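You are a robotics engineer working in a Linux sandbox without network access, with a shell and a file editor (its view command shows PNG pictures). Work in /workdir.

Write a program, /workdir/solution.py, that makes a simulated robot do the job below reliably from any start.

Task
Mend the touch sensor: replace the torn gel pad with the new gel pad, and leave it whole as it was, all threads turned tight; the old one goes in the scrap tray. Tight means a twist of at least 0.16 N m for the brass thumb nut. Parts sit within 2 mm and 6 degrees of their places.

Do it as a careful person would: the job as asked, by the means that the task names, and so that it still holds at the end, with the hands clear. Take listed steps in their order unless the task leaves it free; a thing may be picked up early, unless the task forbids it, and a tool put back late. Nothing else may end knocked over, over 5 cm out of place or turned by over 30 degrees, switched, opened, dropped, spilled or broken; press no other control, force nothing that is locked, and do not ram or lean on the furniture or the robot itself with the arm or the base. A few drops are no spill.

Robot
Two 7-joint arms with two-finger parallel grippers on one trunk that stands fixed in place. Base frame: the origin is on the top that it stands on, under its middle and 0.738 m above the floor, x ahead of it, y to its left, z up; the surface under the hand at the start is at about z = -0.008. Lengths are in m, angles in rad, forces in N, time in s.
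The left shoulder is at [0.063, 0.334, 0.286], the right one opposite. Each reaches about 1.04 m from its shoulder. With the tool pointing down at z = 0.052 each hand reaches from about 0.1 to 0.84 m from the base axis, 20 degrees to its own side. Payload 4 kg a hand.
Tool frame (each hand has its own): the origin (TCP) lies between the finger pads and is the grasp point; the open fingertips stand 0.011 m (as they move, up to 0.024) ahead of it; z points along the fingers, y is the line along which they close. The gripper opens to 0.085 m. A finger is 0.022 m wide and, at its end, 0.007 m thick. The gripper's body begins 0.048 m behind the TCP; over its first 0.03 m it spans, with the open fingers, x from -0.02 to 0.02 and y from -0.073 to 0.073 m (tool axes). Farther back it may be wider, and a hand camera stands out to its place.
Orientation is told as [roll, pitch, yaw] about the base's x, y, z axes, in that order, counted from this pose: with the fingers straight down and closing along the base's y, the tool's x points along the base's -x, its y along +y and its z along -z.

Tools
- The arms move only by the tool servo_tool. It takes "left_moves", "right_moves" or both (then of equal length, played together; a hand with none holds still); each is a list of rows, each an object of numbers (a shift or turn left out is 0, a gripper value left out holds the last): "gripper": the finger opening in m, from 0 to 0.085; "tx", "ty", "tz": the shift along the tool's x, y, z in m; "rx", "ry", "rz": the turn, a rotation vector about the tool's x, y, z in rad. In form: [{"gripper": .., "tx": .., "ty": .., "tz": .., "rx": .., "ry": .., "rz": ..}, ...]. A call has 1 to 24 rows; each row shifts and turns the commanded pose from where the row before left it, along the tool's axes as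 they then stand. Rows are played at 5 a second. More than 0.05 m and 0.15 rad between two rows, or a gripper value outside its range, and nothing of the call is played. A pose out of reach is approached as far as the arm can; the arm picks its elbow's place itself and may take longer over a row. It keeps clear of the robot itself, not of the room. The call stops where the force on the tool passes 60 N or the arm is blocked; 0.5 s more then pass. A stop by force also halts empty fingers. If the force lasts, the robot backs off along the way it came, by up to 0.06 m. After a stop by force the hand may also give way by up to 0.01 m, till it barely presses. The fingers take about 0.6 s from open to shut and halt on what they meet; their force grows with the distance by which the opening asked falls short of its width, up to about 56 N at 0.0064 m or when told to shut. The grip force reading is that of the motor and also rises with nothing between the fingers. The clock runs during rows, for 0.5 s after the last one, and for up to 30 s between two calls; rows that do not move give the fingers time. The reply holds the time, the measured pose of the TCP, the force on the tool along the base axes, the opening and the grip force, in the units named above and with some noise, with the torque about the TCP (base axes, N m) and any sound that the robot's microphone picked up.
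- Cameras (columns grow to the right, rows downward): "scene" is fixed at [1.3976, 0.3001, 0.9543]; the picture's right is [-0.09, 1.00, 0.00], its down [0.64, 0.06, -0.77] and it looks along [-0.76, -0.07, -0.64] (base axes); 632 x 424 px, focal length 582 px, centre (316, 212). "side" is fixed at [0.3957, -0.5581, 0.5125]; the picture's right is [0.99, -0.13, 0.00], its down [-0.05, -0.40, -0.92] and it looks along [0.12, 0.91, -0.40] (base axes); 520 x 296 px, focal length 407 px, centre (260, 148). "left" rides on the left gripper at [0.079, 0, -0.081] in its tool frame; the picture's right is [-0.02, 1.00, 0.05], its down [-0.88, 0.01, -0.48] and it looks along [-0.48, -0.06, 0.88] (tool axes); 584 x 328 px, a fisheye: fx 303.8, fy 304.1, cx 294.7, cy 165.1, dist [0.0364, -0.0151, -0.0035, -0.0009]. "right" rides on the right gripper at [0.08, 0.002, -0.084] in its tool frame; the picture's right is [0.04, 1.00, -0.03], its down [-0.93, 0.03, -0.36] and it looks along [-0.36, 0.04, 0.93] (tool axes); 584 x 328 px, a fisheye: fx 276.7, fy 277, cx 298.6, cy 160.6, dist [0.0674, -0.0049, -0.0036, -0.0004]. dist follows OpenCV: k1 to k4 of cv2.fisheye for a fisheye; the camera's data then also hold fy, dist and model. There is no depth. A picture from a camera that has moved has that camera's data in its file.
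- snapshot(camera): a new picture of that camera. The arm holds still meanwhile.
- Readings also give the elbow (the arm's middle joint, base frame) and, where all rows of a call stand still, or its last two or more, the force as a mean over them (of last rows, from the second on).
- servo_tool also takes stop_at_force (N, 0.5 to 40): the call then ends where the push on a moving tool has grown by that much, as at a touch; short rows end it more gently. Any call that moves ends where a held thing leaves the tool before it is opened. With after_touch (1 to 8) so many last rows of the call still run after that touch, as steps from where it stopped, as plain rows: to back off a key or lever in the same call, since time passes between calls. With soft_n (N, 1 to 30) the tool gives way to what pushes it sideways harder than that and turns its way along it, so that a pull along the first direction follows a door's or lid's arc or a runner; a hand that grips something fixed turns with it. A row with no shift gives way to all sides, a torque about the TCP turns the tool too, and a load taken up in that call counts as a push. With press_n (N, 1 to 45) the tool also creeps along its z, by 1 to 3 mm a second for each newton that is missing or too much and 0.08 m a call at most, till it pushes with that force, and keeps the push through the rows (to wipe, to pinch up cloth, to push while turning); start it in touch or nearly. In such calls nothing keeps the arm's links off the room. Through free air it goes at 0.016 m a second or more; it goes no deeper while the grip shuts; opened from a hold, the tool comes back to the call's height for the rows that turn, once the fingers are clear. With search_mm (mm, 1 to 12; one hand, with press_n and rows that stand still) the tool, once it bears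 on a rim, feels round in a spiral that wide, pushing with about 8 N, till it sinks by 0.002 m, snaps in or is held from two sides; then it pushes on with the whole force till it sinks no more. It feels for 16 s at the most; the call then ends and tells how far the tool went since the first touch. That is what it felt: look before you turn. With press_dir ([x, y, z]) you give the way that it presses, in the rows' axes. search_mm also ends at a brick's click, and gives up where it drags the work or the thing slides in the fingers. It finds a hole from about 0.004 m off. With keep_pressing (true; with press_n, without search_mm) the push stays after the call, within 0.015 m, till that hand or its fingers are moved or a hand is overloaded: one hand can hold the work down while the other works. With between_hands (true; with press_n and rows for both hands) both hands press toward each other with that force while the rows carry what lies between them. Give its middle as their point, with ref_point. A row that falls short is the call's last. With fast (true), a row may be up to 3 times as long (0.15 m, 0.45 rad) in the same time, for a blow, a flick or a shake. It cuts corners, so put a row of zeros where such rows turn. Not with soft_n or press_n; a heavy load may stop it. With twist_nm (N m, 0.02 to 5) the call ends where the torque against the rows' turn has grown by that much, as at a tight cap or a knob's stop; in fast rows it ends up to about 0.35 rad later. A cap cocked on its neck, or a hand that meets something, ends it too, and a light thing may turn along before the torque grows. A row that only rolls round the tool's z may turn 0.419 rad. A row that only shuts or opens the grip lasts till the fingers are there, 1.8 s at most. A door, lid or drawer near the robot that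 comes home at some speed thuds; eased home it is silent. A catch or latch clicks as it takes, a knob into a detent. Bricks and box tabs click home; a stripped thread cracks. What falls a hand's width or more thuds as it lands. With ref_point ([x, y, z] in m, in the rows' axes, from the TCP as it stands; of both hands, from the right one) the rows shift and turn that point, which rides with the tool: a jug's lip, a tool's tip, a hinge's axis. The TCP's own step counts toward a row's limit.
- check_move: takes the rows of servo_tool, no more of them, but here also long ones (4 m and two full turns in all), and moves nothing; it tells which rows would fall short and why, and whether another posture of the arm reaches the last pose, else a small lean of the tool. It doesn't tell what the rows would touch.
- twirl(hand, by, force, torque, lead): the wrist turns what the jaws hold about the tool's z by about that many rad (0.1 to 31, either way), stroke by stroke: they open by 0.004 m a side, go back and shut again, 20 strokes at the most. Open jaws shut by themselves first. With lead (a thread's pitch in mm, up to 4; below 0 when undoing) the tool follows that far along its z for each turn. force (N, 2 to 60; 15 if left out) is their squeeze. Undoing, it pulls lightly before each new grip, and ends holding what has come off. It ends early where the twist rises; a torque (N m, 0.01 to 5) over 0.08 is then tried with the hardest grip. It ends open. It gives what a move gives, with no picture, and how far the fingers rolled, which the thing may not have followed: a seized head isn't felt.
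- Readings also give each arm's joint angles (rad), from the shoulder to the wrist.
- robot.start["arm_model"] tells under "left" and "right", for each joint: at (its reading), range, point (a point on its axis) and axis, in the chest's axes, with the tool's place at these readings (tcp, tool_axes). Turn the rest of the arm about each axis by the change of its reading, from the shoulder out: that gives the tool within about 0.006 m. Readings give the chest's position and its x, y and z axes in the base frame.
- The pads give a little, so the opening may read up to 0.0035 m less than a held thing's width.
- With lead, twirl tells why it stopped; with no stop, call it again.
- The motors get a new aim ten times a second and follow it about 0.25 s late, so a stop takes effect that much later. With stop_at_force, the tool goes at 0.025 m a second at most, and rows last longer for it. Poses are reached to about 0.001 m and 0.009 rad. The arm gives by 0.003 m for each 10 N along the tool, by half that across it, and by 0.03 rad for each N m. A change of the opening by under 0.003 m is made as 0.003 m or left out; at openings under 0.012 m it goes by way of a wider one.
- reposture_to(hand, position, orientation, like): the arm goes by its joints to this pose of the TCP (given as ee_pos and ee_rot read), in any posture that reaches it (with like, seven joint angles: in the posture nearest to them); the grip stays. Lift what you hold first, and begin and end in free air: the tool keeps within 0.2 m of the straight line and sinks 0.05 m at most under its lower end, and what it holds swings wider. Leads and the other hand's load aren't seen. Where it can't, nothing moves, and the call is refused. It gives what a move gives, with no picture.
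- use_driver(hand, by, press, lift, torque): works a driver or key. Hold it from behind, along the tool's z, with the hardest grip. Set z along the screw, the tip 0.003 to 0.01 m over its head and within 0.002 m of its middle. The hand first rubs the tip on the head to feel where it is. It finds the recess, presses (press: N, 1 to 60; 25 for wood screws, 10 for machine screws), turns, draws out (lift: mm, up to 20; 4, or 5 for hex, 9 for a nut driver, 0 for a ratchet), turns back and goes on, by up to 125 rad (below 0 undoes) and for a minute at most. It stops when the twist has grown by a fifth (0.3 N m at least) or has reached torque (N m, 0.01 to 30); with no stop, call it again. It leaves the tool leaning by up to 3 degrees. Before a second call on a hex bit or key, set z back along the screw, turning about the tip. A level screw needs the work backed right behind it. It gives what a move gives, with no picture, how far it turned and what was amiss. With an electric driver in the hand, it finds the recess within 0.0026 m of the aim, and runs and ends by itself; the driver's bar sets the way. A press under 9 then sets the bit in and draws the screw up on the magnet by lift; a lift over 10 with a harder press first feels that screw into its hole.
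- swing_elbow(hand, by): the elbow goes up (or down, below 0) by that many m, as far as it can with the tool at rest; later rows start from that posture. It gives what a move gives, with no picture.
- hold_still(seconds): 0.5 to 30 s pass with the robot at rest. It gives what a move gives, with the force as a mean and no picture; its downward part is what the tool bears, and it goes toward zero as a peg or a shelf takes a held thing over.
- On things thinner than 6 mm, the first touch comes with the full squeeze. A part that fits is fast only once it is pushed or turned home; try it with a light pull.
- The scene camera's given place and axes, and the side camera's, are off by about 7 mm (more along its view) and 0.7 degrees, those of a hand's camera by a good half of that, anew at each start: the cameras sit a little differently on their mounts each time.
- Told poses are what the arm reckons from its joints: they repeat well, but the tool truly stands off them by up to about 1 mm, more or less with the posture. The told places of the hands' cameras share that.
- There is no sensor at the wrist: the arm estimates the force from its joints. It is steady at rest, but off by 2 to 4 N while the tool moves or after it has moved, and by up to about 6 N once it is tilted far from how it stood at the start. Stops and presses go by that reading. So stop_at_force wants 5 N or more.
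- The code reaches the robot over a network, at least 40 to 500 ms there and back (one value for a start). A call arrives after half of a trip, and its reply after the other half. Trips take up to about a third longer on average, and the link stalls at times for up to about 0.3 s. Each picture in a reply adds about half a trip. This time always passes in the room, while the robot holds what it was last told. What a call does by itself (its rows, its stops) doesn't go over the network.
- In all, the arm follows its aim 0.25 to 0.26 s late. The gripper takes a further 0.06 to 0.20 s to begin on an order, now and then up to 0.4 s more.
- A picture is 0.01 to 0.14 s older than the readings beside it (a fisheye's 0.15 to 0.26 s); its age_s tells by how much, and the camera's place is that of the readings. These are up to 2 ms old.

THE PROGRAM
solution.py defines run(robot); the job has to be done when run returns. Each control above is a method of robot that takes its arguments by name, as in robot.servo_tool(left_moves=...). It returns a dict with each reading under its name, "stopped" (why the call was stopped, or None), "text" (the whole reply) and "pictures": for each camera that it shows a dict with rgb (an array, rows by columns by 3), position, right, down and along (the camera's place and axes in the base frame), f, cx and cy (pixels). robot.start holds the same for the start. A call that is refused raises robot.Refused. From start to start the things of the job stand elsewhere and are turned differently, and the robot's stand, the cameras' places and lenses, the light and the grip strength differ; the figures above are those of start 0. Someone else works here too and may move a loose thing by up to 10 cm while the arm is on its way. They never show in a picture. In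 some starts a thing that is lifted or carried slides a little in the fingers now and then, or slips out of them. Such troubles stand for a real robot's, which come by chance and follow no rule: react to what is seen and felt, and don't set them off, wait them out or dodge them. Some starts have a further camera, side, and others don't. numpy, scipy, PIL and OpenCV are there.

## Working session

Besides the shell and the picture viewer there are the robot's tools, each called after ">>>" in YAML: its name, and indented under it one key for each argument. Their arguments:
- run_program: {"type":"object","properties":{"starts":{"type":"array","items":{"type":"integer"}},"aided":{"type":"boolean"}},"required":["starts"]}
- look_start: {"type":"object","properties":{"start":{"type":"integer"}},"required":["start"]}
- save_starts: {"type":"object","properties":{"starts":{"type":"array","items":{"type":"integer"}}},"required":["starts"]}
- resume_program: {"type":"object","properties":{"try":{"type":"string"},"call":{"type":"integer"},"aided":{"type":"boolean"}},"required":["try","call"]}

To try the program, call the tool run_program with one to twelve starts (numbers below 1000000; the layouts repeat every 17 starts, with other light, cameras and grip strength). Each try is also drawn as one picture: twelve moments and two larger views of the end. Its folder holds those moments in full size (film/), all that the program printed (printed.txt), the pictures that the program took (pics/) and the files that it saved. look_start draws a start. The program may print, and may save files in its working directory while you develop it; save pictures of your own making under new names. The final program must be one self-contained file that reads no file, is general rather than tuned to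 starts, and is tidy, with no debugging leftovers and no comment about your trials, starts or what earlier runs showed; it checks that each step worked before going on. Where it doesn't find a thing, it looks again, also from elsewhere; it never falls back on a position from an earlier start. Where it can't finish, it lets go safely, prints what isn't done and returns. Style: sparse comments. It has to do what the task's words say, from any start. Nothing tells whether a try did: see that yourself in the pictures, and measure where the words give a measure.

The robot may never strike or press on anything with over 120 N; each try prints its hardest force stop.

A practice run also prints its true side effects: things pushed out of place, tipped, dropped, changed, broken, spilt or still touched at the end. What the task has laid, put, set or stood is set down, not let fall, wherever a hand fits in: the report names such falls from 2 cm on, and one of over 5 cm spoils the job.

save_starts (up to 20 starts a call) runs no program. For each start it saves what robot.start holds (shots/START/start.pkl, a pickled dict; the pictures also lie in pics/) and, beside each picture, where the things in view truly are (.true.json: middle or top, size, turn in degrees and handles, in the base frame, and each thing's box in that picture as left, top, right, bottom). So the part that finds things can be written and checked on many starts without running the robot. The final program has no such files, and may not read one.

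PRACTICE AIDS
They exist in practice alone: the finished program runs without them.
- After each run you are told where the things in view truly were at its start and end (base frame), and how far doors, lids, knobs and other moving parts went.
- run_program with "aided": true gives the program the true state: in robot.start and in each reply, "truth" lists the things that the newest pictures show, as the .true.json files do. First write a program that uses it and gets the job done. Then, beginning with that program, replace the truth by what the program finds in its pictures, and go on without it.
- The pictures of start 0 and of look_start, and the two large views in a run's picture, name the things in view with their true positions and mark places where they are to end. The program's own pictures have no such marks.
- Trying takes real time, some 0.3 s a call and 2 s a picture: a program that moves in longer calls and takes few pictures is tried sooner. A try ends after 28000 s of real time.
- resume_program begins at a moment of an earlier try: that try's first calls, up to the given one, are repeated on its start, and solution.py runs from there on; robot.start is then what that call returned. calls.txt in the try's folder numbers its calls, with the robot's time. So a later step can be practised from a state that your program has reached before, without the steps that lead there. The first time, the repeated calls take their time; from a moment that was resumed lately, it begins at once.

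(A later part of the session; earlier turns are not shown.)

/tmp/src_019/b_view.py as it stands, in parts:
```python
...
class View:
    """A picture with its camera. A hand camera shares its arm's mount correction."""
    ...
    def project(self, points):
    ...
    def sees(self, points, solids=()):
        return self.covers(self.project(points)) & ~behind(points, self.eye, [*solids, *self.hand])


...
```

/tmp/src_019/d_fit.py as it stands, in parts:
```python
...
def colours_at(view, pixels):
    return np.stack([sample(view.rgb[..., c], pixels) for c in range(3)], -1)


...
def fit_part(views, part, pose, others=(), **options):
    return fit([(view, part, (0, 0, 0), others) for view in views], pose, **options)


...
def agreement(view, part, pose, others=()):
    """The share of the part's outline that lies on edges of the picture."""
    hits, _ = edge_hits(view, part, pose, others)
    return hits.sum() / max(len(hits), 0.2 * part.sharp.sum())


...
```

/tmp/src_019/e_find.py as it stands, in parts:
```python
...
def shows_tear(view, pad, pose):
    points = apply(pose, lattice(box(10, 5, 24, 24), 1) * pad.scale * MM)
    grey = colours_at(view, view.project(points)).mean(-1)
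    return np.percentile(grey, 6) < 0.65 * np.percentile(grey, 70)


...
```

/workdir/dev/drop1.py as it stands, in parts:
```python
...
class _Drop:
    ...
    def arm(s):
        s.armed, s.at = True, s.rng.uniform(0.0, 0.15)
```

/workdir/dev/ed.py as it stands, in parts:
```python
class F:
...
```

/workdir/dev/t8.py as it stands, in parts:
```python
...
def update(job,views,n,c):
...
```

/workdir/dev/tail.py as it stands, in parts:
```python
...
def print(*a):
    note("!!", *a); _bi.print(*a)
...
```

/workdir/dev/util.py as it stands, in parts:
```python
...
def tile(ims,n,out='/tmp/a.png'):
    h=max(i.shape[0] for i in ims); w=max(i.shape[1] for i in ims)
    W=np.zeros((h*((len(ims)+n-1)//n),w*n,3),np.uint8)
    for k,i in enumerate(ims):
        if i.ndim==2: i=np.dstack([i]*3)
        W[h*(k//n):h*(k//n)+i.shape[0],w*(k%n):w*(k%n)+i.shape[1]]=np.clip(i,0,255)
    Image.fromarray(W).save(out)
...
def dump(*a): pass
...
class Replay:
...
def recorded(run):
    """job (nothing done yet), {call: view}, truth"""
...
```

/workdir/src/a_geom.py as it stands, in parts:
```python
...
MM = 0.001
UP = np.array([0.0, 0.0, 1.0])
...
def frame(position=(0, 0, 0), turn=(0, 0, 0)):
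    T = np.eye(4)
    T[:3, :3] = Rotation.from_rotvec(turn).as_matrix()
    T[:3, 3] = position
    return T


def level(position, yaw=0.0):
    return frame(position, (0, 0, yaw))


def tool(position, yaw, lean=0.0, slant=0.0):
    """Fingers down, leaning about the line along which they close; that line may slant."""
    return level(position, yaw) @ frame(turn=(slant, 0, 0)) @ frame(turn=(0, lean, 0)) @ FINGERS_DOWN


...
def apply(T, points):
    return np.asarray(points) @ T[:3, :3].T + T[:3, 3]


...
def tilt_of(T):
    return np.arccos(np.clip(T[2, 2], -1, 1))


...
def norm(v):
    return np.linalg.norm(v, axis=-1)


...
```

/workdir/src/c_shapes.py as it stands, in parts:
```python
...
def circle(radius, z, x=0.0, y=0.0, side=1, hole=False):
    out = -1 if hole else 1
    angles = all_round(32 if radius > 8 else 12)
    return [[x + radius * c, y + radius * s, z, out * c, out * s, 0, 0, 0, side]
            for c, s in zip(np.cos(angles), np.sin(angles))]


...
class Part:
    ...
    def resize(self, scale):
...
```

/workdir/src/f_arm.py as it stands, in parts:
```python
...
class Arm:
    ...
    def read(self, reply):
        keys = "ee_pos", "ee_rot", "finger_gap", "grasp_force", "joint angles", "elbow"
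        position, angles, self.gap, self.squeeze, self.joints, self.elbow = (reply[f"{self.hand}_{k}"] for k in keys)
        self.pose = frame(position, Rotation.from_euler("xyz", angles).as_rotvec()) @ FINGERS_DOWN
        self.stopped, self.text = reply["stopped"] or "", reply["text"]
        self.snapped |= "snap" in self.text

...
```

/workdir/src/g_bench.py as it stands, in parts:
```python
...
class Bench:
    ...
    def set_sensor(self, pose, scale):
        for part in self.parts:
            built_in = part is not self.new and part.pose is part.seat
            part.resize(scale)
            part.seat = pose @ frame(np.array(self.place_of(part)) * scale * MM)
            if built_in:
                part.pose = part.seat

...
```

```bash
cd /workdir && cat dev/t8.py dev/t10.py dev/t14.py dev/calls.py dev/show.py dev/drops.py dev/slips.py; ls runs 2>/dev/null | tail -30
```

```text
# offline: sightings + confirm on the recorded drops
from drops import *
def prepared(run):
    job,views,T=recorded(run); L=open(f'/workdir/runs/{run}/log.txt').read().split('\n')
    l=[x for x in L if '] sensor' in x][-1]; v=[float(x) for x in re.findall(r'-?\d+\.\d*(?:e-?\d+)?',l.split('sensor')[1])]
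    job.arm.fix[:]=frame(v[5:8],v[8:11]); job.set_sensor(level(v[:3],np.radians(v[3])),v[4])
    n0=int([x for x in L if '=== bring' in x][0][1:4]); ns=sorted(views); sv=[views[n] for n in ns[:3]+[n for n in ns if n<=n0][-2:]]
    QUIET[0]=True; job.spot_tray(sv); QUIET[0]=False
    t=T['new gel pad']; job.new.pose=level([*t['centre'][:2],job.ground],np.radians(t['yaw']))
    job.table=Table(sv,job.base.pose,job.solids()); return job,views
def update(job,views,n,c):
    by={p.name:p for p in job.parts}; part=by[c['name']]; nuts=[]
    for m in sorted(views):
        if m>n+8: break
        for t in views[m].truth:
            p=by.get(t['name'])
            if t['name']=='brass thumb nut' and m>=n-12:
                if norm(np.subtract(t['centre'],c['c']))>0.01 and all(norm(np.subtract(t['centre'],x))>0.01 for x in nuts): nuts.append(t['centre'])
            elif p:
                p.pose=level(np.array(t['centre'])-p.middle,np.radians(t['yaw']))
                if norm((p.pose-p.seat)[:3,3])<0.003: p.pose=p.seat
    for p,x in zip([p for p in job.nuts if p is not part],nuts+[[2,2,0]]*2):
        p.pose=level(np.array(x)-p.middle)
    part.pose=level(c['guess']); return part
if __name__=='__main__':
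    last=None; ims=[]
    for c in cases():
        if not(re.search(sys.argv[1],c['name']) and eval(sys.argv[2])) or c['c'][2]<-0.1: continue
        if c['run']!=last: job,views=prepared(c['run']); last=c['run']
        part=update(job,views,c['n'],c); far=[views[n] for n in sorted(views) if n<=c['n']][-3:]; near=[views[n] for n in sorted(views) if n>c['n']][:2]
        QUIET[0]=len(sys.argv)<5; t0=time.time(); ranks=[]; start=None
        for v in far:
            S=job.sightings(v,part,c['guess']); r=[k for k,T in enumerate(S) if norm((apply(T,part.middle)-c['c'])[:2])<0.02]
            ranks.append(r[0] if r else None)
            if r: start=S[r[0]]; break
        t1=time.time(); job.looks=lambda *a:near
        ok=job.confirm(part,start if start is not None else level(c['c']-part.middle)); e=apply(part.pose,part.middle)-c['c']
        print(c['run'][-3:],c['name'],c['tilt'],'ranks',ranks,'confirm',ok,np.round(e/MM,1),round(np.degrees(tilt_of(part.pose))),[round(float(agreement(v,part,part.pose,job.solids(part))),2) for v in near],'%.0f+%.0fs'%(t1-t0,time.time()-t1),flush=True)
        dt=abs(np.degrees(tilt_of(part.pose))-c['tilt'])
        if not ok or norm(e)>0.004 or min(dt,abs(180-c['tilt']-np.degrees(tilt_of(part.pose))) if part.kind in('plate','ring') else 999)>10:
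            if not ok: part.pose=level(c['c']-part.middle)
            ims+=[cv2.resize(draw(v,[(part,part.pose,job.solids(part))],3,300 if part.size[0]<0.06 else 750),(300,300)) for v in near]
    if ims: tile(ims,6,sys.argv[3])
# offline: confirm + plan on the recorded drops
from t8 import *
last=None
for c in cases():
    if not(re.search(sys.argv[1],c['name']) and eval(sys.argv[2])) or c['c'][2]<-0.1: continue
    if c['run']!=last: job,views=prepared(c['run']); last=c['run']
    part=update(job,views,c['n'],c); near=[views[n] for n in sorted(views) if n>c['n']][:2]
    QUIET[0]=True; job.looks=lambda *a:near; job.arm.can_follow=lambda p:True
    if not job.confirm(part,level(c['c']-part.middle)): print(c['run'][-3:],c['name'],c['tilt'],'not confirmed'); continue
    e=apply(part.pose,part.middle)-c['c']; out=f"{c['run'][-3:]} {c['name']} {c['tilt']} err {norm(e)/MM:.1f} sc {min(agreement(v,part,part.pose,job.solids(part)) for v in near):.2f} z {(c['c'][2]-job.ground)/MM:.0f} d {apart(part.pose,job.base.pose):.2f}"
    for k in range(5):
        t0=time.time(); goals=job.table_spots(part); g=job.plan(part,goals)
        if g is None: out+=f' | tilt {np.degrees(tilt_of(part.pose)):.0f} NO GRASP'; break
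        A=part.pose@g.pose; B=job.destination(part,goals,g)
        out+=f' | tilt {np.degrees(tilt_of(part.pose)):.0f} w{g.width/MM:.0f} lean {lean_of(A):.2f} sl {slant_of(A):.2f} -> {lean_of(B):.2f} {slant_of(B):.2f} tw {job.arm.twist(B):.1f} ({time.time()-t0:.0f}s)'
        part.pose=B@inv(g.pose); out+=f' => {np.degrees(tilt_of(part.pose)):.0f}'
        if not part.toppled: break
    print(out,flush=True)
from t8 import *
c=[c for c in cases() if c['run'].endswith(sys.argv[1]) and c['name']==sys.argv[2]][0]
job,views=prepared(c['run']); part=update(job,views,c['n'],c); near=[views[n] for n in sorted(views) if n>c['n']][:2]
QUIET[0]=True; job.looks=lambda *a:near; job.arm.can_follow=lambda p:True
job.confirm(part,level(c['c']-part.middle))
for k in range(int(sys.argv[3])):
    goals=job.table_spots(part); g=job.plan(part,goals); part.pose=job.destination(part,goals,g)@inv(g.pose)
print(part.pose, job.base.pose[:3,3], job.arm.shoulder, part.scale)
goals=job.table_spots(part)
for g in part.grasps(False):
    if g.width<0.018: continue
    here=job.tool_poses([(0,part.pose@level((0,0,0),t)) for t in all_round(24)[:12]],g)
    if not here: continue
    there=job.tool_poses(goals,g)
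    if not there: continue
    h=min(here,key=lambda x:x[0]); t=min(there,key=lambda x:x[0])
    if t[0]>100 and len(sys.argv)<5: continue
    H=next(job.clear_poses(here,g.width+job.PLAY,part),[np.inf])[0]; Tt=next(job.clear_poses(there,g.width+job.PLAY,part),[np.inf])[0]
    print(round(g.cost,1),'here',round(h[0],1),round(H,1),round(lean_of(h[1]),2),round(job.arm.twist(h[1]),1),'there',round(t[0],1),round(Tt,1),round(lean_of(t[1]),2),round(np.degrees(tilt_of(t[1]@inv(g.pose)))))
hz=job.table.hazard; im=np.dstack([np.clip(hz/0.29*255,0,255)]*3); im[tops(job.table.grid,job.solids())>-0.5]=(255,0,0)
for p in (part.pose[:3,3],job.arm.shoulder):
    j,i=((p-job.table.grid[0,0])[:2]/0.005).astype(int); cv2.circle(im,(j,i),3,(0,255,0),-1)
tile([cv2.resize(im[::-1],None,fx=2,fy=2)],1)
from util import *
r=Replay(sys.argv[1])
for n in range(int(sys.argv[2]),min(len(r.calls),int(sys.argv[3])+1)):
    name,k,d=r.calls[n]; h=k.get('hand') or ('left' if 'left_moves' in k else 'right')
    kk={a:(len(b) if 'moves' in a else b) for a,b in k.items()}
    ex=[l[:200] for l in d['text'].split('\n') if not l.startswith(('left_','right_','chest','t:','left joints','right joints','every row'))]
    if name=='check_move' and not ex: continue
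    print(n,name,kk,*[d.get(f'{h}_{x}') for x in ('ee_pos','ee_rot','contact_force','finger_gap','grasp_force')+(('joint angles',) if len(sys.argv)>4 else ()) if f'{h}_{x}' in d],ex if name!='snapshot' else [(t['name'],t['centre'],t['yaw'],t['tilt']) for t in d.get('truth') or [] if 'centre' in t and t['name'] not in('leaflet','scrap tray')])
import sys; sys.path.insert(0,'/workdir/dev')
from util import *
ims=[]
for a in sys.argv[1:]:
    run,ns=a.split(':'); job,views,T=recorded(run); print(run,sorted(views)[:30])
    for n in map(int,ns.split(',')):
        m=min(views,key=lambda k:abs(k-n)); im=views[m].rgb.astype(np.uint8).copy(); cv2.putText(im,f'{run[-3:]} {m}',(4,18),0,0.6,(0,255,255),2); ims.append(im)
tile(ims,3)
from util import *
import re
def cases(pat='015'):
    out=[]
    for d in sorted(glob.glob(f'/workdir/runs/{pat}_start*')):
        run=os.path.basename(d)
        for l in open(d+'/log.txt'):
            m=re.match(r'\[ *(\d+) .*LANDED (.*?) \[(.*?)\] \(\[(.*?)\], (.*?), (\d+),',l)
            if m: out.append(dict(run=run,n=int(m[1]),name=m[2],guess=np.array(m[3].split(),float),c=np.array(eval(m[4])),yaw=float(m[5]),tilt=int(m[6])))
    return out
if __name__=='__main__':
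    ims=[]; cache={}
    for c in cases():
        if re.search(sys.argv[1],c['name']) and eval(sys.argv[2]):
            if c['run'] not in cache: cache={c['run']:recorded(c['run'])}
            job,views,T=cache[c['run']]
            ns=[n for n in views if n>c['n']][:2]
            for n in ns:
                v=views[n]; p=v.project(c['c']).astype(int); r=int(sys.argv[3])
                im=cv2.getRectSubPix(v.rgb.astype(np.uint8),(2*r,2*r),tuple(map(float,p)))
                im=cv2.resize(im,(300,300),interpolation=cv2.INTER_CUBIC); cv2.putText(im,f"{c['run'][-3:]} {c['tilt']}",(4,18),0,0.6,(0,255,255),2); ims.append(im)
    tile(ims,6)
from util import *
for dd in sorted(glob.glob(f'/workdir/runs/{sys.argv[1]}_start*')):
    if not os.path.exists(dd+'/rec.pkl'): continue
    r=Replay(os.path.basename(dd)); last=None
    steps=[(int(l[1:4]),l.split('===')[1].strip()) for l in open(dd+'/log.txt') if '===' in l]
    for n,(name,k,d) in enumerate(r.calls):
        if 'left the tool' in (d.get('stopped') or ''):
            key=[a for a in k if 'moves' in a]
            if not key: print(dd,name); continue
            key=key[0]; h=key[:-6]
            print(os.path.basename(dd),n,[s for m,s in steps if m<n][-1:],d['stopped'][:18],last[h+'_ee_pos'],'->',d[h+'_ee_pos'],'t',d['t'],'dt',round(d['t']-last['t'],1),[l for l in d['text'].split('\n') if 'heard' in l],{a:b for a,b in k.items() if a!=key},last[h+'_grasp_force'])
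            if len(sys.argv)>2: print('    ',[(round(np.hypot(x.get('tx',0),x.get('ty',0))/MM),round(-x.get('tz',0)/MM),round(x.get('rz',0),2)) for x in k[key]][:10])
        if 'left_ee_pos' in d: last=d
018_start138
018_start139
018_start140
018_start141
018_start142
018_start143
019_start130
019_start138
019_start139
019_start144
019_start145
019_start146
019_start147
019_start148
019_start149
019_start150
019_start151
019_start152
020_start107
020_start108
020_start109
020_start110
020_start111
020_start112
020_start113
020_start114
020_start115
020_start116
020_start117
020_start138
```

```bash
cd /workdir && cat > dev/t15.py <<'E'
# nut seen end-on: upright or upside down?
from util import *
import re
rows=[]
for d in sorted(glob.glob('/workdir/runs/019_*')+glob.glob('/workdir/runs/020_*')+glob.glob('/workdir/runs/018_*')):
    run=os.path.basename(d)
    if not os.path.exists(d+'/rec.pkl'): continue
    job,views,T=recorded(run); L=open(d+'/log.txt').read().split('\n')
    l=[x for x in L if '] sensor' in x][-1]; v=[float(x) for x in re.findall(r'-?\d+\.\d*(?:e-?\d+)?',l.split('sensor')[1])]
    job.arm.fix[:]=frame(v[5:8],v[8:11]); job.set_sensor(level(v[:3],np.radians(v[3])),v[4]); nut=job.nuts[0]
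    for n,view in views.items():
        for t in view.truth:
            if t['name']!='brass thumb nut' or 8<t['tilt']<172: continue
            c=np.array(t['centre']); dist=norm(c-view.eye)
            if dist>0.26 or norm(c-view.tool[:3,3])<0.03: continue
            if not view.sees(c+np.array(circle(11,8))[:,:3]*MM).all(): continue
            px=view.project(c)
            if norm(px-view.centre)>110: continue
            pose=fit_part([view],nut,level(c-nut.middle),reaches=(8,5,3,2))
            rows.append(dict(run=run,n=n,up=t['tilt']<90,dist=dist,pose=pose,scale=nut.scale,view=view,z=c[2]-job.ground))
    print(run,len(rows),flush=True)
for r in rows:
    v=r['view']; v.rgb=v.rgb.astype(np.uint8); v.truth=None
pickle.dump([{**r,'view':r['view'].__dict__} for r in rows],open('/tmp/nuts.pkl','wb'))
E
cd dev && time python3 t15.py | tail -2
```

```text
020_start117 468
020_start138 484
real	0m15.846s
user	0m13.986s
sys	0m1.455s
```

```bash
cd /workdir/dev && cat > t16.py <<'E'
from util import *
rows=pickle.load(open('/tmp/nuts.pkl','rb')); nut=Part('n','nut')
def mk(d):
    v=View.__new__(View); v.__dict__.update(d); v.rgb=np.float32(v.rgb); return v
out=[]
for r in rows:
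    v=mk(r['view']); nut.resize(r['scale']); pose=r['pose']
    rad=np.arange(4.5,9.1,0.5)
    P=np.array([np.array(circle(9,15))[:,:3]*[q/9,q/9,1] for q in rad])*nut.scale*MM
    g=colours_at(v,v.project(apply(pose,P))).mean(-1)
    rough=np.ptp(g,axis=0)/(g.mean()+10)
    flip=pose@frame(nut.middle)@frame(turn=(np.pi,0,0))@frame(-nut.middle)
    flip=fit_part([v],nut,flip,free=(0,1),reaches=(5,3,2))
    to=v.eye-pose[:3,3]
    out.append((r['up'],np.median(rough),np.percentile(rough,75),agreement(v,nut,pose),agreement(v,nut,flip),np.degrees(np.arccos(to[2]/norm(to))),r['run'],r['n'],r['z'],v,pose))
def pr(o): print(o[0],*['%.2f'%x for x in o[1:6]],o[6],o[7],'%.3f'%o[8])
dn=[o for o in out if not o[0]]; up=sorted([o for o in out if o[0]],key=lambda o:-o[1])
for o in dn: pr(o)
for o in up[:20]: pr(o)
print(np.percentile([o[1] for o in up],[50,90,99]), np.percentile([o[3]-o[4] for o in up],[0,1,10,50]))
ims=[]
for o in dn[:16]+up[:16]:
    v=o[9]; p=v.project(o[10][:3,3]+UP*0.008)
    im=cv2.resize(cv2.getRectSubPix(v.rgb.astype(np.uint8),(64,64),tuple(map(float,p))),(192,192),interpolation=cv2.INTER_CUBIC); cv2.putText(im,f"{o[6][-3:]} {o[7]} {o[1]:.2f}",(2,14),0,0.5,(0,255,255),1); ims.append(im)
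tile(ims,8)
E
python3 t16.py
```

```text
False 0.20 0.26 0.89 0.84 19.42 019_start130 133 0.008
False 0.26 0.38 0.90 0.91 19.61 019_start130 137 0.008
False 0.21 0.30 0.83 0.85 19.59 019_start130 154 0.008
False 0.26 0.35 0.91 0.92 19.80 019_start130 158 0.008
False 0.22 0.26 0.85 0.86 19.64 019_start130 174 0.008
False 0.32 0.43 0.88 0.91 19.82 019_start130 178 0.008
False 0.25 0.30 0.86 0.85 19.49 019_start130 236 0.008
False 0.28 0.38 0.90 0.91 19.55 019_start130 240 0.008
False 0.28 0.40 0.86 0.85 19.70 019_start130 278 0.008
False 0.30 0.37 0.86 0.93 19.60 019_start130 282 0.008
False 0.17 0.23 0.87 0.85 19.85 019_start130 362 0.008
False 0.31 0.38 0.89 0.92 19.65 019_start130 366 0.008
False 0.41 0.58 0.87 0.95 14.60 020_start109 168 0.009
False 0.37 0.73 0.88 0.95 14.35 020_start109 172 0.009
False 0.33 0.44 0.91 0.92 10.83 020_start116 148 0.008
False 0.27 0.31 0.94 0.92 11.15 020_start116 152 0.008
False 0.24 0.32 0.91 0.94 11.03 020_start116 206 0.008
False 0.24 0.38 0.89 0.88 10.79 020_start116 210 0.008
True 0.08 0.09 0.95 0.54 23.10 019_start151 85 0.085
True 0.08 0.09 0.93 0.63 15.86 019_start150 81 0.081
True 0.07 0.09 0.98 0.66 27.45 019_start150 121 0.008
True 0.07 0.09 0.92 0.55 21.90 020_start112 79 0.087
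True 0.07 0.08 0.90 0.64 12.16 018_start143 79 0.086
True 0.07 0.09 0.85 0.41 25.74 020_start112 123 0.009
True 0.07 0.08 1.00 0.85 6.37 019_start150 90 0.081
True 0.07 0.08 0.94 0.58 27.92 019_start150 85 0.081
True 0.07 0.09 0.99 0.55 27.41 019_start150 318 0.081
True 0.07 0.09 0.98 0.52 28.43 019_start150 81 0.081
True 0.07 0.10 0.96 0.68 17.17 019_start150 85 0.081
True 0.07 0.08 0.91 0.60 10.56 020_start112 87 0.089
True 0.07 0.08 0.88 0.59 18.40 020_start112 235 0.009
True 0.07 0.08 0.95 0.53 27.31 019_start150 346 0.081
True 0.07 0.08 0.92 0.55 27.07 019_start150 126 0.081
True 0.07 0.08 0.96 0.54 20.14 018_start131 82 0.088
True 0.07 0.07 0.95 0.57 33.57 020_start112 87 0.087
True 0.07 0.08 0.97 0.62 27.27 019_start150 324 0.008
True 0.07 0.08 0.96 0.62 20.15 019_start147 93 0.079
True 0.07 0.08 0.93 0.50 25.49 020_start112 93 0.087
[0.0421 0.059  0.073 ] [0.13   0.154  0.2509 0.365 ]
```

View /tmp/a.png

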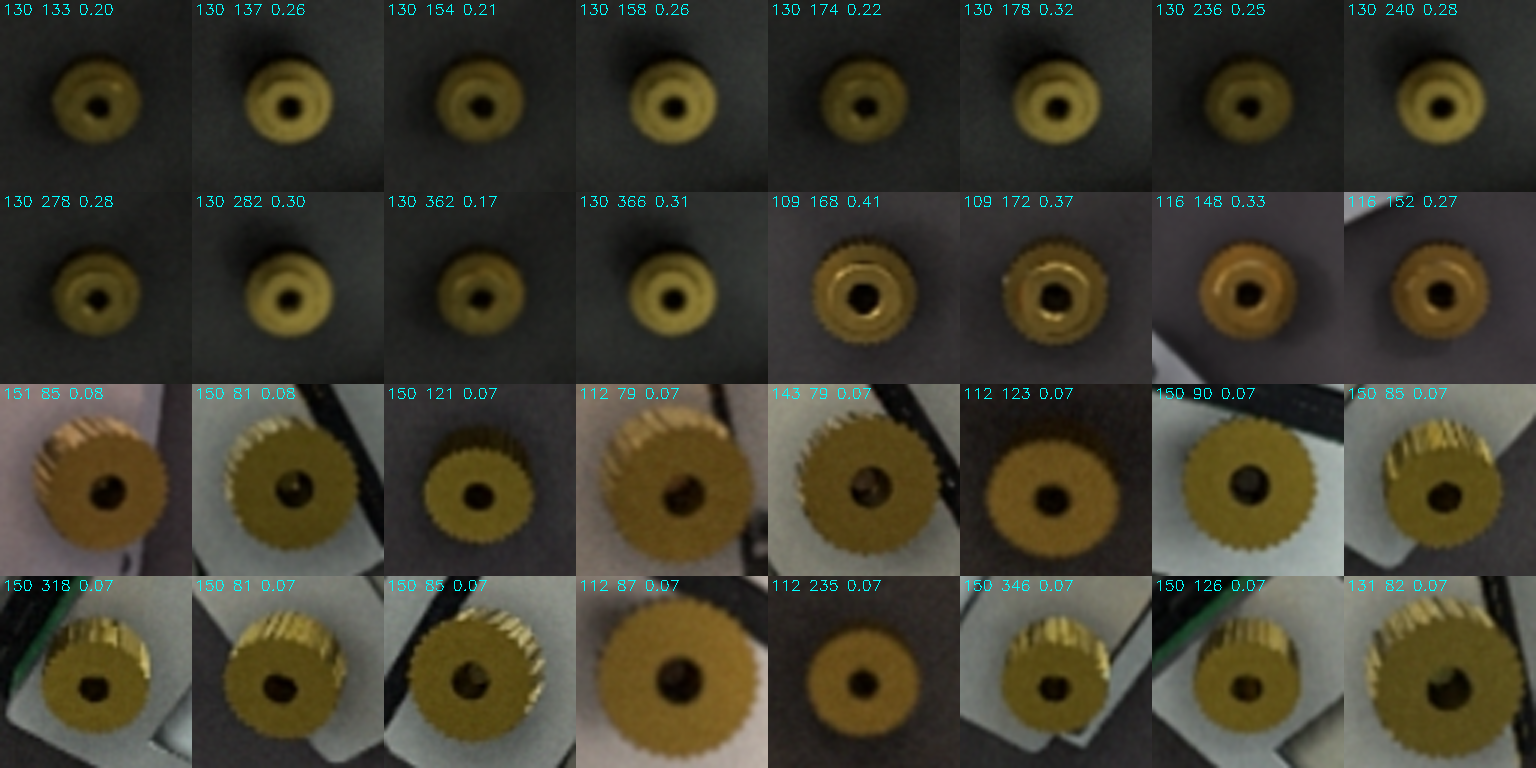

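```bash
cd /workdir/dev && python3 - <<'E'
from ed import F
F('e_find.py').r('''def tray_solids(''','''def shows_neck(view, nut, pose):
    """The top of an upright nut is even all the way out from its hole."""
    rings = [np.array(circle(9, 15))[:, :3] * [share, share, 1] for share in np.linspace(0.5, 1, 10)]
    grey = colours_at(view, view.project(apply(pose, np.array(rings) * nut.scale * MM))).mean(-1)
    return np.median(np.ptp(grey, axis=0)) > 0.125 * (grey.mean() + 10)


def tray_solids(''')
F('g_bench.py').r('''        if part.kind == "pad" and tilt_of(pose) < 0.5 and shows_tear(view, part, pose) != (part is self.torn):
            return False
''','''        upright = tilt_of(pose) < 0.5
        if upright and part.kind == "pad" and shows_tear(view, part, pose) != (part is self.torn):
            return False
        if upright and part.kind == "nut" and shows_neck(view, part, pose):
            return False
''')
E
sed -n '/=== drop first/,$p' ../runs/020_start110/log.txt | cut -c1-220 | head -90
```

```text
[124  457.3] === drop first thumb nut
[129  459.7] inspect first thumb nut [0.91 0.88 0.85] [ 0.6214  0.3452 -0.0049] [0.1 0.  0. ] 0.0000
[133  467.5]    grip 0.0205 60.4000 0.0212 [-0.4  0.2 -0.1] twist 0.0800 0.0000 0.0000 [ 0.  0. 26.]
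[135  468.7] DROP at row 2 0.0370
[136  471.4]    HEARD : thud
[137  473.4] !! the held thing left the tool (test)
[143  481.5]    likeliest 1 first thumb nut []
[146  486.1]    likeliest 1 first thumb nut [((0.95), ([0.6025, 0.2939, 0.0023]), 0), ((0.89), ([ 0.6078,  0.2887, -0.0096]), 18), ((0.88), ([ 0.607 ,  0.2894, -0.0069]), 18)]
[151  492.6]    likeliest 1 first thumb nut [((0.94), ([ 0.6019,  0.2947, -0.001 ]), 9), ((0.94), ([ 0.6019,  0.2947, -0.001 ]), 9), ((0.94), ([ 0.6019,  0.2947, -0.001 ]), 9)]
[155  498.6]    likeliest 2 first thumb nut [((0.86), ([0.6027, 0.2938, 0.0037]), 172), ((0.86), ([0.6027, 0.2938, 0.0037]), 172), ((0.84), ([0.6022, 0.2942, 0.0017]), 10)]
[155  498.6]    confirm first thumb nut [0.6031 0.2934 0.0095] [153.0796 180.    ]
[155  498.6] !! LANDED first thumb nut [0.6031 0.2934 0.0023] 180 [([0.622, 0.345, 0.033], 0), ([0.571, 0.452, 0.074], 0)]
[155  498.6] === bring first thumb nut put_aside
[160  508.4]    grip 0.0208 60.6000 0.0212 [ 0.3 -0.3 -0.8] twist 0.3300 -0.2600 0.0000 [ -6.   0. -12.]
[162  509.8]    check left hand would fall short: row 11 (row 11: joint 4, 7 at its end (1 is at the shoulder); short by 0.149 m and 0.0 rad; another posture of the arm rea [0.3192 0.1191 0.0185]
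[169  527.4] !! first thumb nut: stopped in row 6 (left hand): the arm was blocked (upper arm on something outside); the commanded pose is now the measured one
[184  555.3]    touch at 0.1000 [0.3 0.1]
[188  571.0]    reposture left [1.58, 0.161, -0.009, 1.318, -0.003, 1.464, 0.007] 
[192  578.8]    likeliest 1 first thumb nut [((0.82), ([0.3319, 0.1271, 0.0058]), 96), ((0.82), ([0.3325, 0.1271, 0.0066]), 92), ((0.61), ([ 0.3308,  0.132 , -0.0186]), 92)]
[197  586.1]    likeliest 2 first thumb nut [((0.76), ([0.3325, 0.1272, 0.007 ]), 92), ((0.75), ([0.3325, 0.1272, 0.007 ]), 92), ((0.75), ([0.3325, 0.1272, 0.007 ]), 92)]
[197  586.1]    confirm first thumb nut [0.3251 0.1263 0.0056] [ 7.4093 90.    ]
[202  598.6]    grip 0.0205 58.9000 0.0212 [0.3 0.1 0.2] twist 0.6200 -0.2600 0.0000 [-21.   0.  15.]
[210  620.2]    touch at 0.2000 [-0.  -0.1]
[214  636.5]    reposture left [-0.288, 0.162, -0.056, 1.319, 0.01, 1.461, -0.01] 
[218  643.4]    likeliest 1 first thumb nut [((0.98), ([ 0.3345,  0.1282, -0.0014]), 17), ((0.98), ([ 0.3353,  0.1281, -0.0012]), 15), ((0.98), ([ 0.3348,  0.1277, -0.0014]), 12)]
[222  649.5]    likeliest 2 first thumb nut [((0.88), ([0.3344, 0.1257, 0.003 ]), 11), ((0.87), ([0.3351, 0.1265, 0.003 ]), 11), ((0.86), ([0.3343, 0.1254, 0.0029]), 11)]
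[222  649.5]    confirm first thumb nut [ 0.3355  0.1252 -0.0049] [-22.1343   0.    ]
[222  649.5] !! RECOVERED first thumb nut [([0.336, 0.125, 0.003], 0)]
[222  649.5] === drop new gel pad
[222  649.5] !! Traceback (most recent call last): |   File "solution.py", line 1693, in run |     try: _run(r) |          ~~~~^^^ |   File "solution.py", line 1745, in _run |     grasp = job.plan(part, job.seats(part));
```

```bash
cd /workdir/dev && grep -n "shows_neck" ../src/*.py; python3 calls.py 020_start110 160 212 j | cut -c1-330; python3 - <<'E'
from util import *
r=Replay('020_start110')
for n in range(160,190):
    d=r.calls[n][2]
    if 'left_elbow' in d: print(n,d['left_elbow'])
m=r.start['arm_model']['left']; print(m)
E
```

```text
../src/e_find.py:121:def shows_neck(view, nut, pose):
../src/g_bench.py:372:        if upright and part.kind == "nut" and shows_neck(view, part, pose):
160 servo_tool {'left_moves': 3} [0.6088, 0.2956, 0.022] [0.0, -0.262, -2.824] [-0.3, 0.9, 1.5] 0.0208 60.6 [-0.005, 1.047, -0.04, 1.117, -0.054, 1.223, -0.312] []
161 servo_tool {'left_moves': 4} [0.6086, 0.2957, 0.0509] [0.0, -0.262, -2.824] [-0.3, 0.1, 0.2] 0.0208 60.7 [-0.005, 1.005, -0.04, 1.107, -0.054, 1.278, -0.316] []
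162 check_move {'left_moves': 11} ['left hand would fall short: row 11 (row 11: joint 4, 7 at its end (1 is at the shoulder); short by 0.149 m and 0.0 rad; another posture of the arm reaches the last pose)']
164 servo_tool {'left_moves': 17} [0.5223, 0.2215, 0.1232] [-0.002, 0.646, 2.15] [0.8, 0.8, -0.6] 0.0208 60.6 [-0.759, 0.763, -0.925, 2.094, 0.124, 0.187, 0.97] []
165 swing_elbow {'hand': 'left', 'by': 0.3} [0.5215, 0.2215, 0.1219] [-0.003, 0.637, 2.14] [1.2, 0.7, -1.9] 0.0208 61.0 [-0.421, 0.579, -0.398, 2.101, -1.089, 0.396, 2.115] ['left hand out of reach, approached as far as the arm can: row 1']
166 servo_tool {'left_moves': 6} [0.3349, 0.1376, 0.1702] [-0.004, 1.033, 1.677] [-0.1, 2.7, -0.9] 0.0208 60.9 [-0.806, 0.705, -0.714, 2.461, -1.248, 0.627, 2.875] []
167 swing_elbow {'hand': 'left', 'by': 0.3} [0.3353, 0.1376, 0.1698] [-0.004, 1.033, 1.679] [0.1, 1.0, -2.2] 0.0208 60.5 [-0.552, 0.602, -0.353, 2.47, -1.316, 0.86, 2.976] ['left hand out of reach, approached as far as the arm can: row 1']
168 servo_tool {'left_moves': 5} [0.3347, 0.1382, 0.098] [0.011, 1.03, 1.679] [1.3, 0.5, -1.1] 0.0208 60.9 [-0.951, 1.19, -0.976, 2.452, -1.229, 0.126, 3.016] []
169 servo_tool {'left_moves': 13, 'stop_at_force': 10} [0.3378, 0.1376, 0.089] [-0.035, 1.002, 1.63] [0.9, 1.4, -0.1] 0.0208 60.8 [-0.956, 1.241, -1.026, 2.449, -1.229, 0.03, 3.032] ['the left upper arm leant on something, up to 68 N', 'hardest press of base, trunk or arm so far: 67 N', 'stops so far: 1', 'stopped in row 6 (left
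170 servo_tool {'left_moves': 4} [0.3377, 0.1369, 0.1189] [-0.036, 1.0, 1.63] [0.3, 0.7, -0.3] 0.0208 60.9 [-0.948, 1.089, -1.023, 2.456, -1.103, 0.148, 2.82] ['the left upper arm leant on something, up to 18 N', 'hardest press of base, trunk or arm so far: 67 N', 'stops so far: 1']
172 servo_tool {'left_moves': 11} [0.3538, 0.1293, 0.1279] [-0.052, 0.981, 1.7] [0.5, 1.3, -1.5] 0.0208 61.0 [-0.986, 1.223, -1.257, 2.482, -1.134, -0.138, 2.731] ['the left upper arm leant on something, up to 64 N', 'hardest press of base, trunk or arm so far: 67 N', 'stops so far: 2', 'stopped in row 3 (left hand): the arm was
173 servo_tool {'left_moves': 4} [0.3534, 0.1295, 0.1576] [-0.054, 0.983, 1.698] [0.8, 2.2, -1.0] 0.0208 60.4 [-0.991, 1.023, -1.216, 2.473, -1.143, 0.054, 2.656] ['the left upper arm leant on something, up to 13 N', 'hardest press of base, trunk or arm so far: 67 N', 'stops so far: 2']
175 servo_tool {'left_moves': 10} [0.4, 0.121, 0.1513] [-0.054, 0.979, 1.913] [-0.1, -0.7, -1.2] 0.0208 60.5 [-0.932, 1.293, -1.457, 2.506, -0.873, -0.457, 2.234] ['the left upper arm leant on something, up to 66 N', 'hardest press of base, trunk or arm so far: 67 N', 'stops so far: 3', 'stopped in row 6 (left hand): the arm was
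176 servo_tool {'left_moves': 4} [0.3999, 0.121, 0.181] [-0.054, 0.978, 1.913] [0.0, 0.2, -1.9] 0.0208 60.7 [-0.965, 1.164, -1.503, 2.485, -0.983, -0.358, 2.241] ['hardest press of base, trunk or arm so far: 67 N', 'stops so far: 3']
178 servo_tool {'left_moves': 10} [0.4377, 0.0212, 0.1363] [-0.017, 1.014, 2.648] [0.3, -0.4, -0.2] 0.0208 60.6 [0.129, 1.314, -1.342, 2.522, -0.712, -1.838, 0.965] ['hardest press of base, trunk or arm so far: 67 N', 'stops so far: 3']
179 swing_elbow {'hand': 'left', 'by': 0.3} [0.4376, 0.0215, 0.1362] [-0.021, 1.01, 2.645] [0.5, -0.4, -2.5] 0.0208 60.7 [0.45, 0.806, -0.646, 2.531, -0.627, -1.318, 0.384] ['left hand out of reach, approached as far as the arm can: row 1', 'hardest press of base, trunk or arm so far: 67 N', 'stops so far: 3']
180 servo_tool {'left_moves': 7} [0.3185, 0.1186, 0.1054] [0.003, 1.03, -3.035] [-0.1, -3.1, -2.1] 0.0208 60.7 [1.026, 1.054, -0.801, 2.524, -1.632, -1.693, -0.291] ['hardest press of base, trunk or arm so far: 67 N', 'stops so far: 3']
181 swing_elbow {'hand': 'left', 'by': 0.3} [0.3186, 0.1189, 0.1046] [0.003, 1.028, -3.035] [-0.7, -3.4, -2.1] 0.0208 59.8 [1.232, 0.911, -0.487, 2.532, -1.597, -1.395, -0.274] ['left hand out of reach, approached as far as the arm can: row 1', 'hardest press of base, trunk or arm so far: 67 N', 'stops so far: 3']
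182 servo_tool {'left_moves': 4} [0.3193, 0.1189, 0.0983] [0.003, 1.028, -3.035] [-0.8, -3.6, -2.5] 0.0208 60.7 [1.211, 0.948, -0.511, 2.529, -1.585, -1.428, -0.298] ['hardest press of base, trunk or arm so far: 67 N', 'stops so far: 3']
183 servo_tool {'left_moves': 13, 'stop_at_force': 10} [0.3198, 0.1195, 0.0435] [0.005, 1.03, -3.035] [-0.2, -2.5, -1.5] 0.0208 60.5 [1.239, 1.152, -0.442, 2.494, -1.477, -1.461, -0.456] ['hardest press of base, trunk or arm so far: 67 N', 'stops so far: 3']
184 servo_tool {'left_moves': 19, 'stop_at_force': 7} [0.3195, 0.1192, 0.0186] [0.007, 1.035, -3.032] [-1.0, -1.9, -1.6] 0.0208 61.0 [1.26, 1.237, -0.403, 2.461, -1.438, -1.468, -0.51] ['hardest press of base, trunk or arm so far: 67 N', 'stops so far: 3', "stopped in row 16 (left hand): the force on the tool changed by as much 
185 servo_tool {'left_moves': 3} [0.3195, 0.1192, 0.0186] [-0.009, 1.033, -3.046] [-0.3, -2.2, -1.7] 0.0355 0.0 [1.258, 1.234, -0.405, 2.457, -1.443, -1.464, -0.496] ['hardest press of base, trunk or arm so far: 67 N', 'stops so far: 3']
186 servo_tool {'left_moves': 3} [0.3194, 0.1191, 0.0481] [-0.009, 1.033, -3.046] [0.5, -3.0, -2.6] 0.0355 0.0 [1.253, 1.133, -0.431, 2.492, -1.491, -1.442, -0.436] ['hardest press of base, trunk or arm so far: 67 N', 'stops so far: 3']
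187 servo_tool {'left_moves': 10} [0.321, 0.1172, 0.419] [-0.007, 1.028, -3.044] [-0.1, -1.9, -2.6] 0.0355 0.0 [0.607, -0.152, -0.824, 2.073, -2.175, -1.299, 1.269] ['hardest press of base, trunk or arm so far: 67 N', 'stops so far: 3']
188 reposture_to {'hand': 'left', 'position': [0.0502905563531469, -0.11158508927822816, 0.42617936086921493], 'orientation': [-1.1102230246251565e-16, 0.20000000000000018, 1.5492599858674332], 'like': [1.59233266772236, 0.2, 0.0, 1.2, 0.0, 1.2, 0.0]} [0.0504, -0.1112, 0.4262] [0.004, 0.197, 1.548] [0.0, -0.1, -0.5] 0.0355 0.1 [
190 servo_tool {'left_moves': 15} [0.2362, 0.0531, 0.2824] [-0.002, 0.106, 1.666] [0.8, -0.4, 0.4] 0.0853 0.1 [1.183, 0.01, 0.236, 1.939, -0.059, 1.1, 0.552] ['hardest press of base, trunk or arm so far: 67 N', 'stops so far: 3']
191 servo_tool {'left_moves': 13} [0.3351, 0.1561, 0.1197] [0.002, 0.051, 1.796] [0.2, 0.2, 0.1] 0.0853 0.0 [0.857, 0.332, 0.419, 2.215, -0.305, 0.614, 1.134] ['hardest press of base, trunk or arm so far: 67 N', 'stops so far: 3']
192 snapshot {'camera': 'left'} [('new gel pad', [0.727, 0.504, 0.007], -15.0, 0), ('light ring', [0.547, 0.422, 0.054], 51.0, 0), ('clamp plate', [0.547, 0.422, 0.062], 51.0, 0), ('brass thumb nut', [0.333, 0.128, 0.006], 97.0, 90), ('dust hood', [0.397, 0.347, 0.028], -39.0, 0)]
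194 servo_tool {'left_moves': 15} [0.3016, 0.1245, 0.1201] [0.0, 0.052, -3.086] [0.0, 0.0, -0.4] 0.0853 0.0 [1.419, 0.389, 0.88, 2.251, -0.456, 0.641, -0.271] ['hardest press of base, trunk or arm so far: 67 N', 'stops so far: 3']
195 swing_elbow {'hand': 'left', 'by': 0.3} [0.3019, 0.1244, 0.1201] [0.0, 0.052, -3.088] [-0.5, 0.3, 0.1] 0.0853 0.0 [1.295, 0.351, 0.707, 2.248, -0.342, 0.609, -0.396] ['left hand out of reach, approached as far as the arm can: row 1', 'hardest press of base, trunk or arm so far: 67 N', 'stops so far: 3']
196 servo_tool {'left_moves': 4} [0.3018, 0.1245, 0.1201] [0.0, 0.052, -3.088] [-0.4, 0.1, 0.0] 0.0853 0.1 [1.295, 0.351, 0.709, 2.248, -0.344, 0.609, -0.396] ['hardest press of base, trunk or arm so far: 67 N', 'stops so far: 3']
197 snapshot {'camera': 'left'} [('new gel pad', [0.727, 0.504, 0.007], -15.0, 0), ('brass thumb nut', [0.333, 0.128, 0.006], 97.0, 90), ('dust hood', [0.397, 0.347, 0.028], -39.0, 0)]
200 servo_tool {'left_moves': 8} [0.3397, 0.1286, 0.0666] [0.004, -0.263, -3.011] [-1.5, 0.2, 0.5] 0.0355 0.0 [0.845, 0.646, 0.518, 1.991, -0.567, 0.899, -0.082] ['hardest press of base, trunk or arm so far: 67 N', 'stops so far: 3']
201 servo_tool {'left_moves': 9, 'stop_at_force': 7} [0.34, 0.1282, 0.0262] [0.004, -0.263, -3.012] [-0.6, 1.3, -0.4] 0.0355 0.0 [0.803, 0.733, 0.461, 2.007, -0.634, 0.803, -0.021] ['hardest press of base, trunk or arm so far: 67 N', 'stops so far: 3']
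202 servo_tool {'left_moves': 3} [0.34, 0.1282, 0.0262] [0.004, -0.263, -3.011] [-0.1, 1.2, 0.1] 0.0205 58.9 [0.803, 0.733, 0.461, 2.007, -0.634, 0.803, -0.021] ['hardest press of base, trunk or arm so far: 67 N', 'stops so far: 3']
203 servo_tool {'left_moves': 4} [0.34, 0.1281, 0.0561] [0.004, -0.262, -3.012] [0.1, 0.9, -0.2] 0.0205 59.0 [0.845, 0.672, 0.52, 1.995, -0.595, 0.88, -0.056] ['hardest press of base, trunk or arm so far: 67 N', 'stops so far: 3']
205 servo_tool {'left_moves': 16} [0.4355, 0.1728, 0.0795] [0.0, 0.511, 2.178] [0.7, 0.0, -0.5] 0.0205 58.6 [-0.417, 0.649, -0.717, 2.339, -0.415, -0.08, 1.269] ['hardest press of base, trunk or arm so far: 67 N', 'stops so far: 3']
206 swing_elbow {'hand': 'left', 'by': 0.3} [0.4355, 0.173, 0.079] [0.002, 0.51, 2.18] [0.4, 0.6, -0.7] 0.0205 59.1 [-0.119, 0.543, -0.3, 2.346, 1.26, -0.236, -0.443] ['left hand out of reach, approached as far as the arm can: row 1', 'hardest press of base, trunk or arm so far: 67 N', 'stops so far: 3']
207 servo_tool {'left_moves': 8} [0.3337, 0.1385, 0.1274] [-0.009, 0.962, 1.665] [0.6, 1.6, -0.9] 0.0205 58.4 [-0.438, 0.681, -0.26, 2.484, 1.714, -0.799, -0.016] ['hardest press of base, trunk or arm so far: 67 N', 'stops so far: 3']
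208 servo_tool {'left_moves': 4} [0.3345, 0.1377, 0.098] [-0.007, 0.96, 1.667] [-0.7, 1.1, -0.1] 0.0205 59.0 [-0.428, 0.794, -0.251, 2.484, 1.616, -0.77, 0.141] ['hardest press of base, trunk or arm so far: 67 N', 'stops so far: 3']
209 servo_tool {'left_moves': 14, 'stop_at_force': 10} [0.335, 0.1372, 0.0425] [0.007, 0.962, 1.677] [1.0, 2.5, 0.2] 0.0205 59.0 [-0.407, 1.004, -0.22, 2.452, 1.477, -0.761, 0.382] ['hardest press of base, trunk or arm so far: 67 N', 'stops so far: 3']
210 servo_tool {'left_moves': 19, 'stop_at_force': 7} [0.3346, 0.1374, 0.0181] [0.0, 0.963, 1.672] [1.4, 0.9, 0.5] 0.0205 58.3 [-0.403, 1.089, -0.204, 2.431, 1.429, -0.77, 0.48] ['hardest press of base, trunk or arm so far: 67 N', 'stops so far: 3', "stopped in row 15 (left hand): the force on the tool changed by as much as was 
211 servo_tool {'left_moves': 3} [0.3345, 0.1373, 0.0181] [0.0, 0.963, 1.672] [1.7, 0.1, 0.0] 0.0352 0.1 [-0.403, 1.089, -0.204, 2.431, 1.429, -0.77, 0.48] ['hardest press of base, trunk or arm so far: 67 N', 'stops so far: 3']
212 servo_tool {'left_moves': 4} [0.3346, 0.1376, 0.0488] [0.0, 0.963, 1.672] [1.4, 1.4, -0.6] 0.0352 0.1 [-0.421, 0.986, -0.232, 2.459, 1.487, -0.754, 0.368] ['hardest press of base, trunk or arm so far: 67 N', 'stops so far: 3']
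160 [0.4241, 0.3369, 0.4961]
161 [0.415, 0.337, 0.5109]
164 [0.263, 0.534, 0.593]
165 [0.2661, 0.428, 0.6391]
166 [0.242, 0.529, 0.609]
167 [0.2579, 0.4589, 0.634]
168 [0.2789, 0.6511, 0.4471]
169 [0.281, 0.6591, 0.428]
170 [0.2689, 0.636, 0.4859]
172 [0.269, 0.664, 0.435]
173 [0.2471, 0.6332, 0.51]
175 [0.291, 0.66, 0.407]
176 [0.269, 0.6519, 0.4581]
178 [0.463, 0.2879, 0.399]
179 [0.3341, 0.205, 0.58]
180 [0.255, 0.0229, 0.4981]
181 [0.1762, 0.02, 0.5459]
182 [0.1849, 0.0138, 0.5341]
183 [0.19, -0.0309, 0.4589]
184 [0.1869, -0.0459, 0.4259]
185 [0.188, -0.0449, 0.427]
186 [0.1839, -0.0289, 0.467]
187 [0.008, 0.3749, 0.7011]
188 [0.0651, 0.262, 0.7012]
{'at': [0.26442, 0.25342, 0.85382, 1.68512, -0.19862, 1.29242, -2.51275], 'range': [[-3.05433, 3.05433], [-2.19911, 2.19911], [-3.05433, 3.05433], [0.03491, 2.53073], [-3.05433, 3.05433], [-2.04204, 2.04204], [-3.05433, 3.05433]], 'point': [[0.06, 0.33, -0.1283], [0.0614, 0.3352, 0.0], [0.114, 0.3276, 0.2037], [0.1683, 0.3085, 0.4062], [0.3338, 0.421, 0.3478], [0.4164, 0.4808, 0.3188], [0.4167, 0.4806, 0.1514]], 'axis': [[0.0, 0.0, -1.0], [0.2614, 0.9652, 0.0], [0.2419, -0.0655, 0.9681], [-0.5326, 0.825, 0.1889], [0.7782, 0.5651, -0.274], [-0.5878, 0.809, -0.0008], [0.0011, -0.0002, -1.0]], 'slides': [False, False, False, False, False, False, False], 'tcp': [0.4168, 0.4806, 0.0093], 'tool_axes': [[-1.0, 0.0006, -0.0011], [0.0006, 1.0, -0.0002], [0.0011, -0.0002, -1.0]]}
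```

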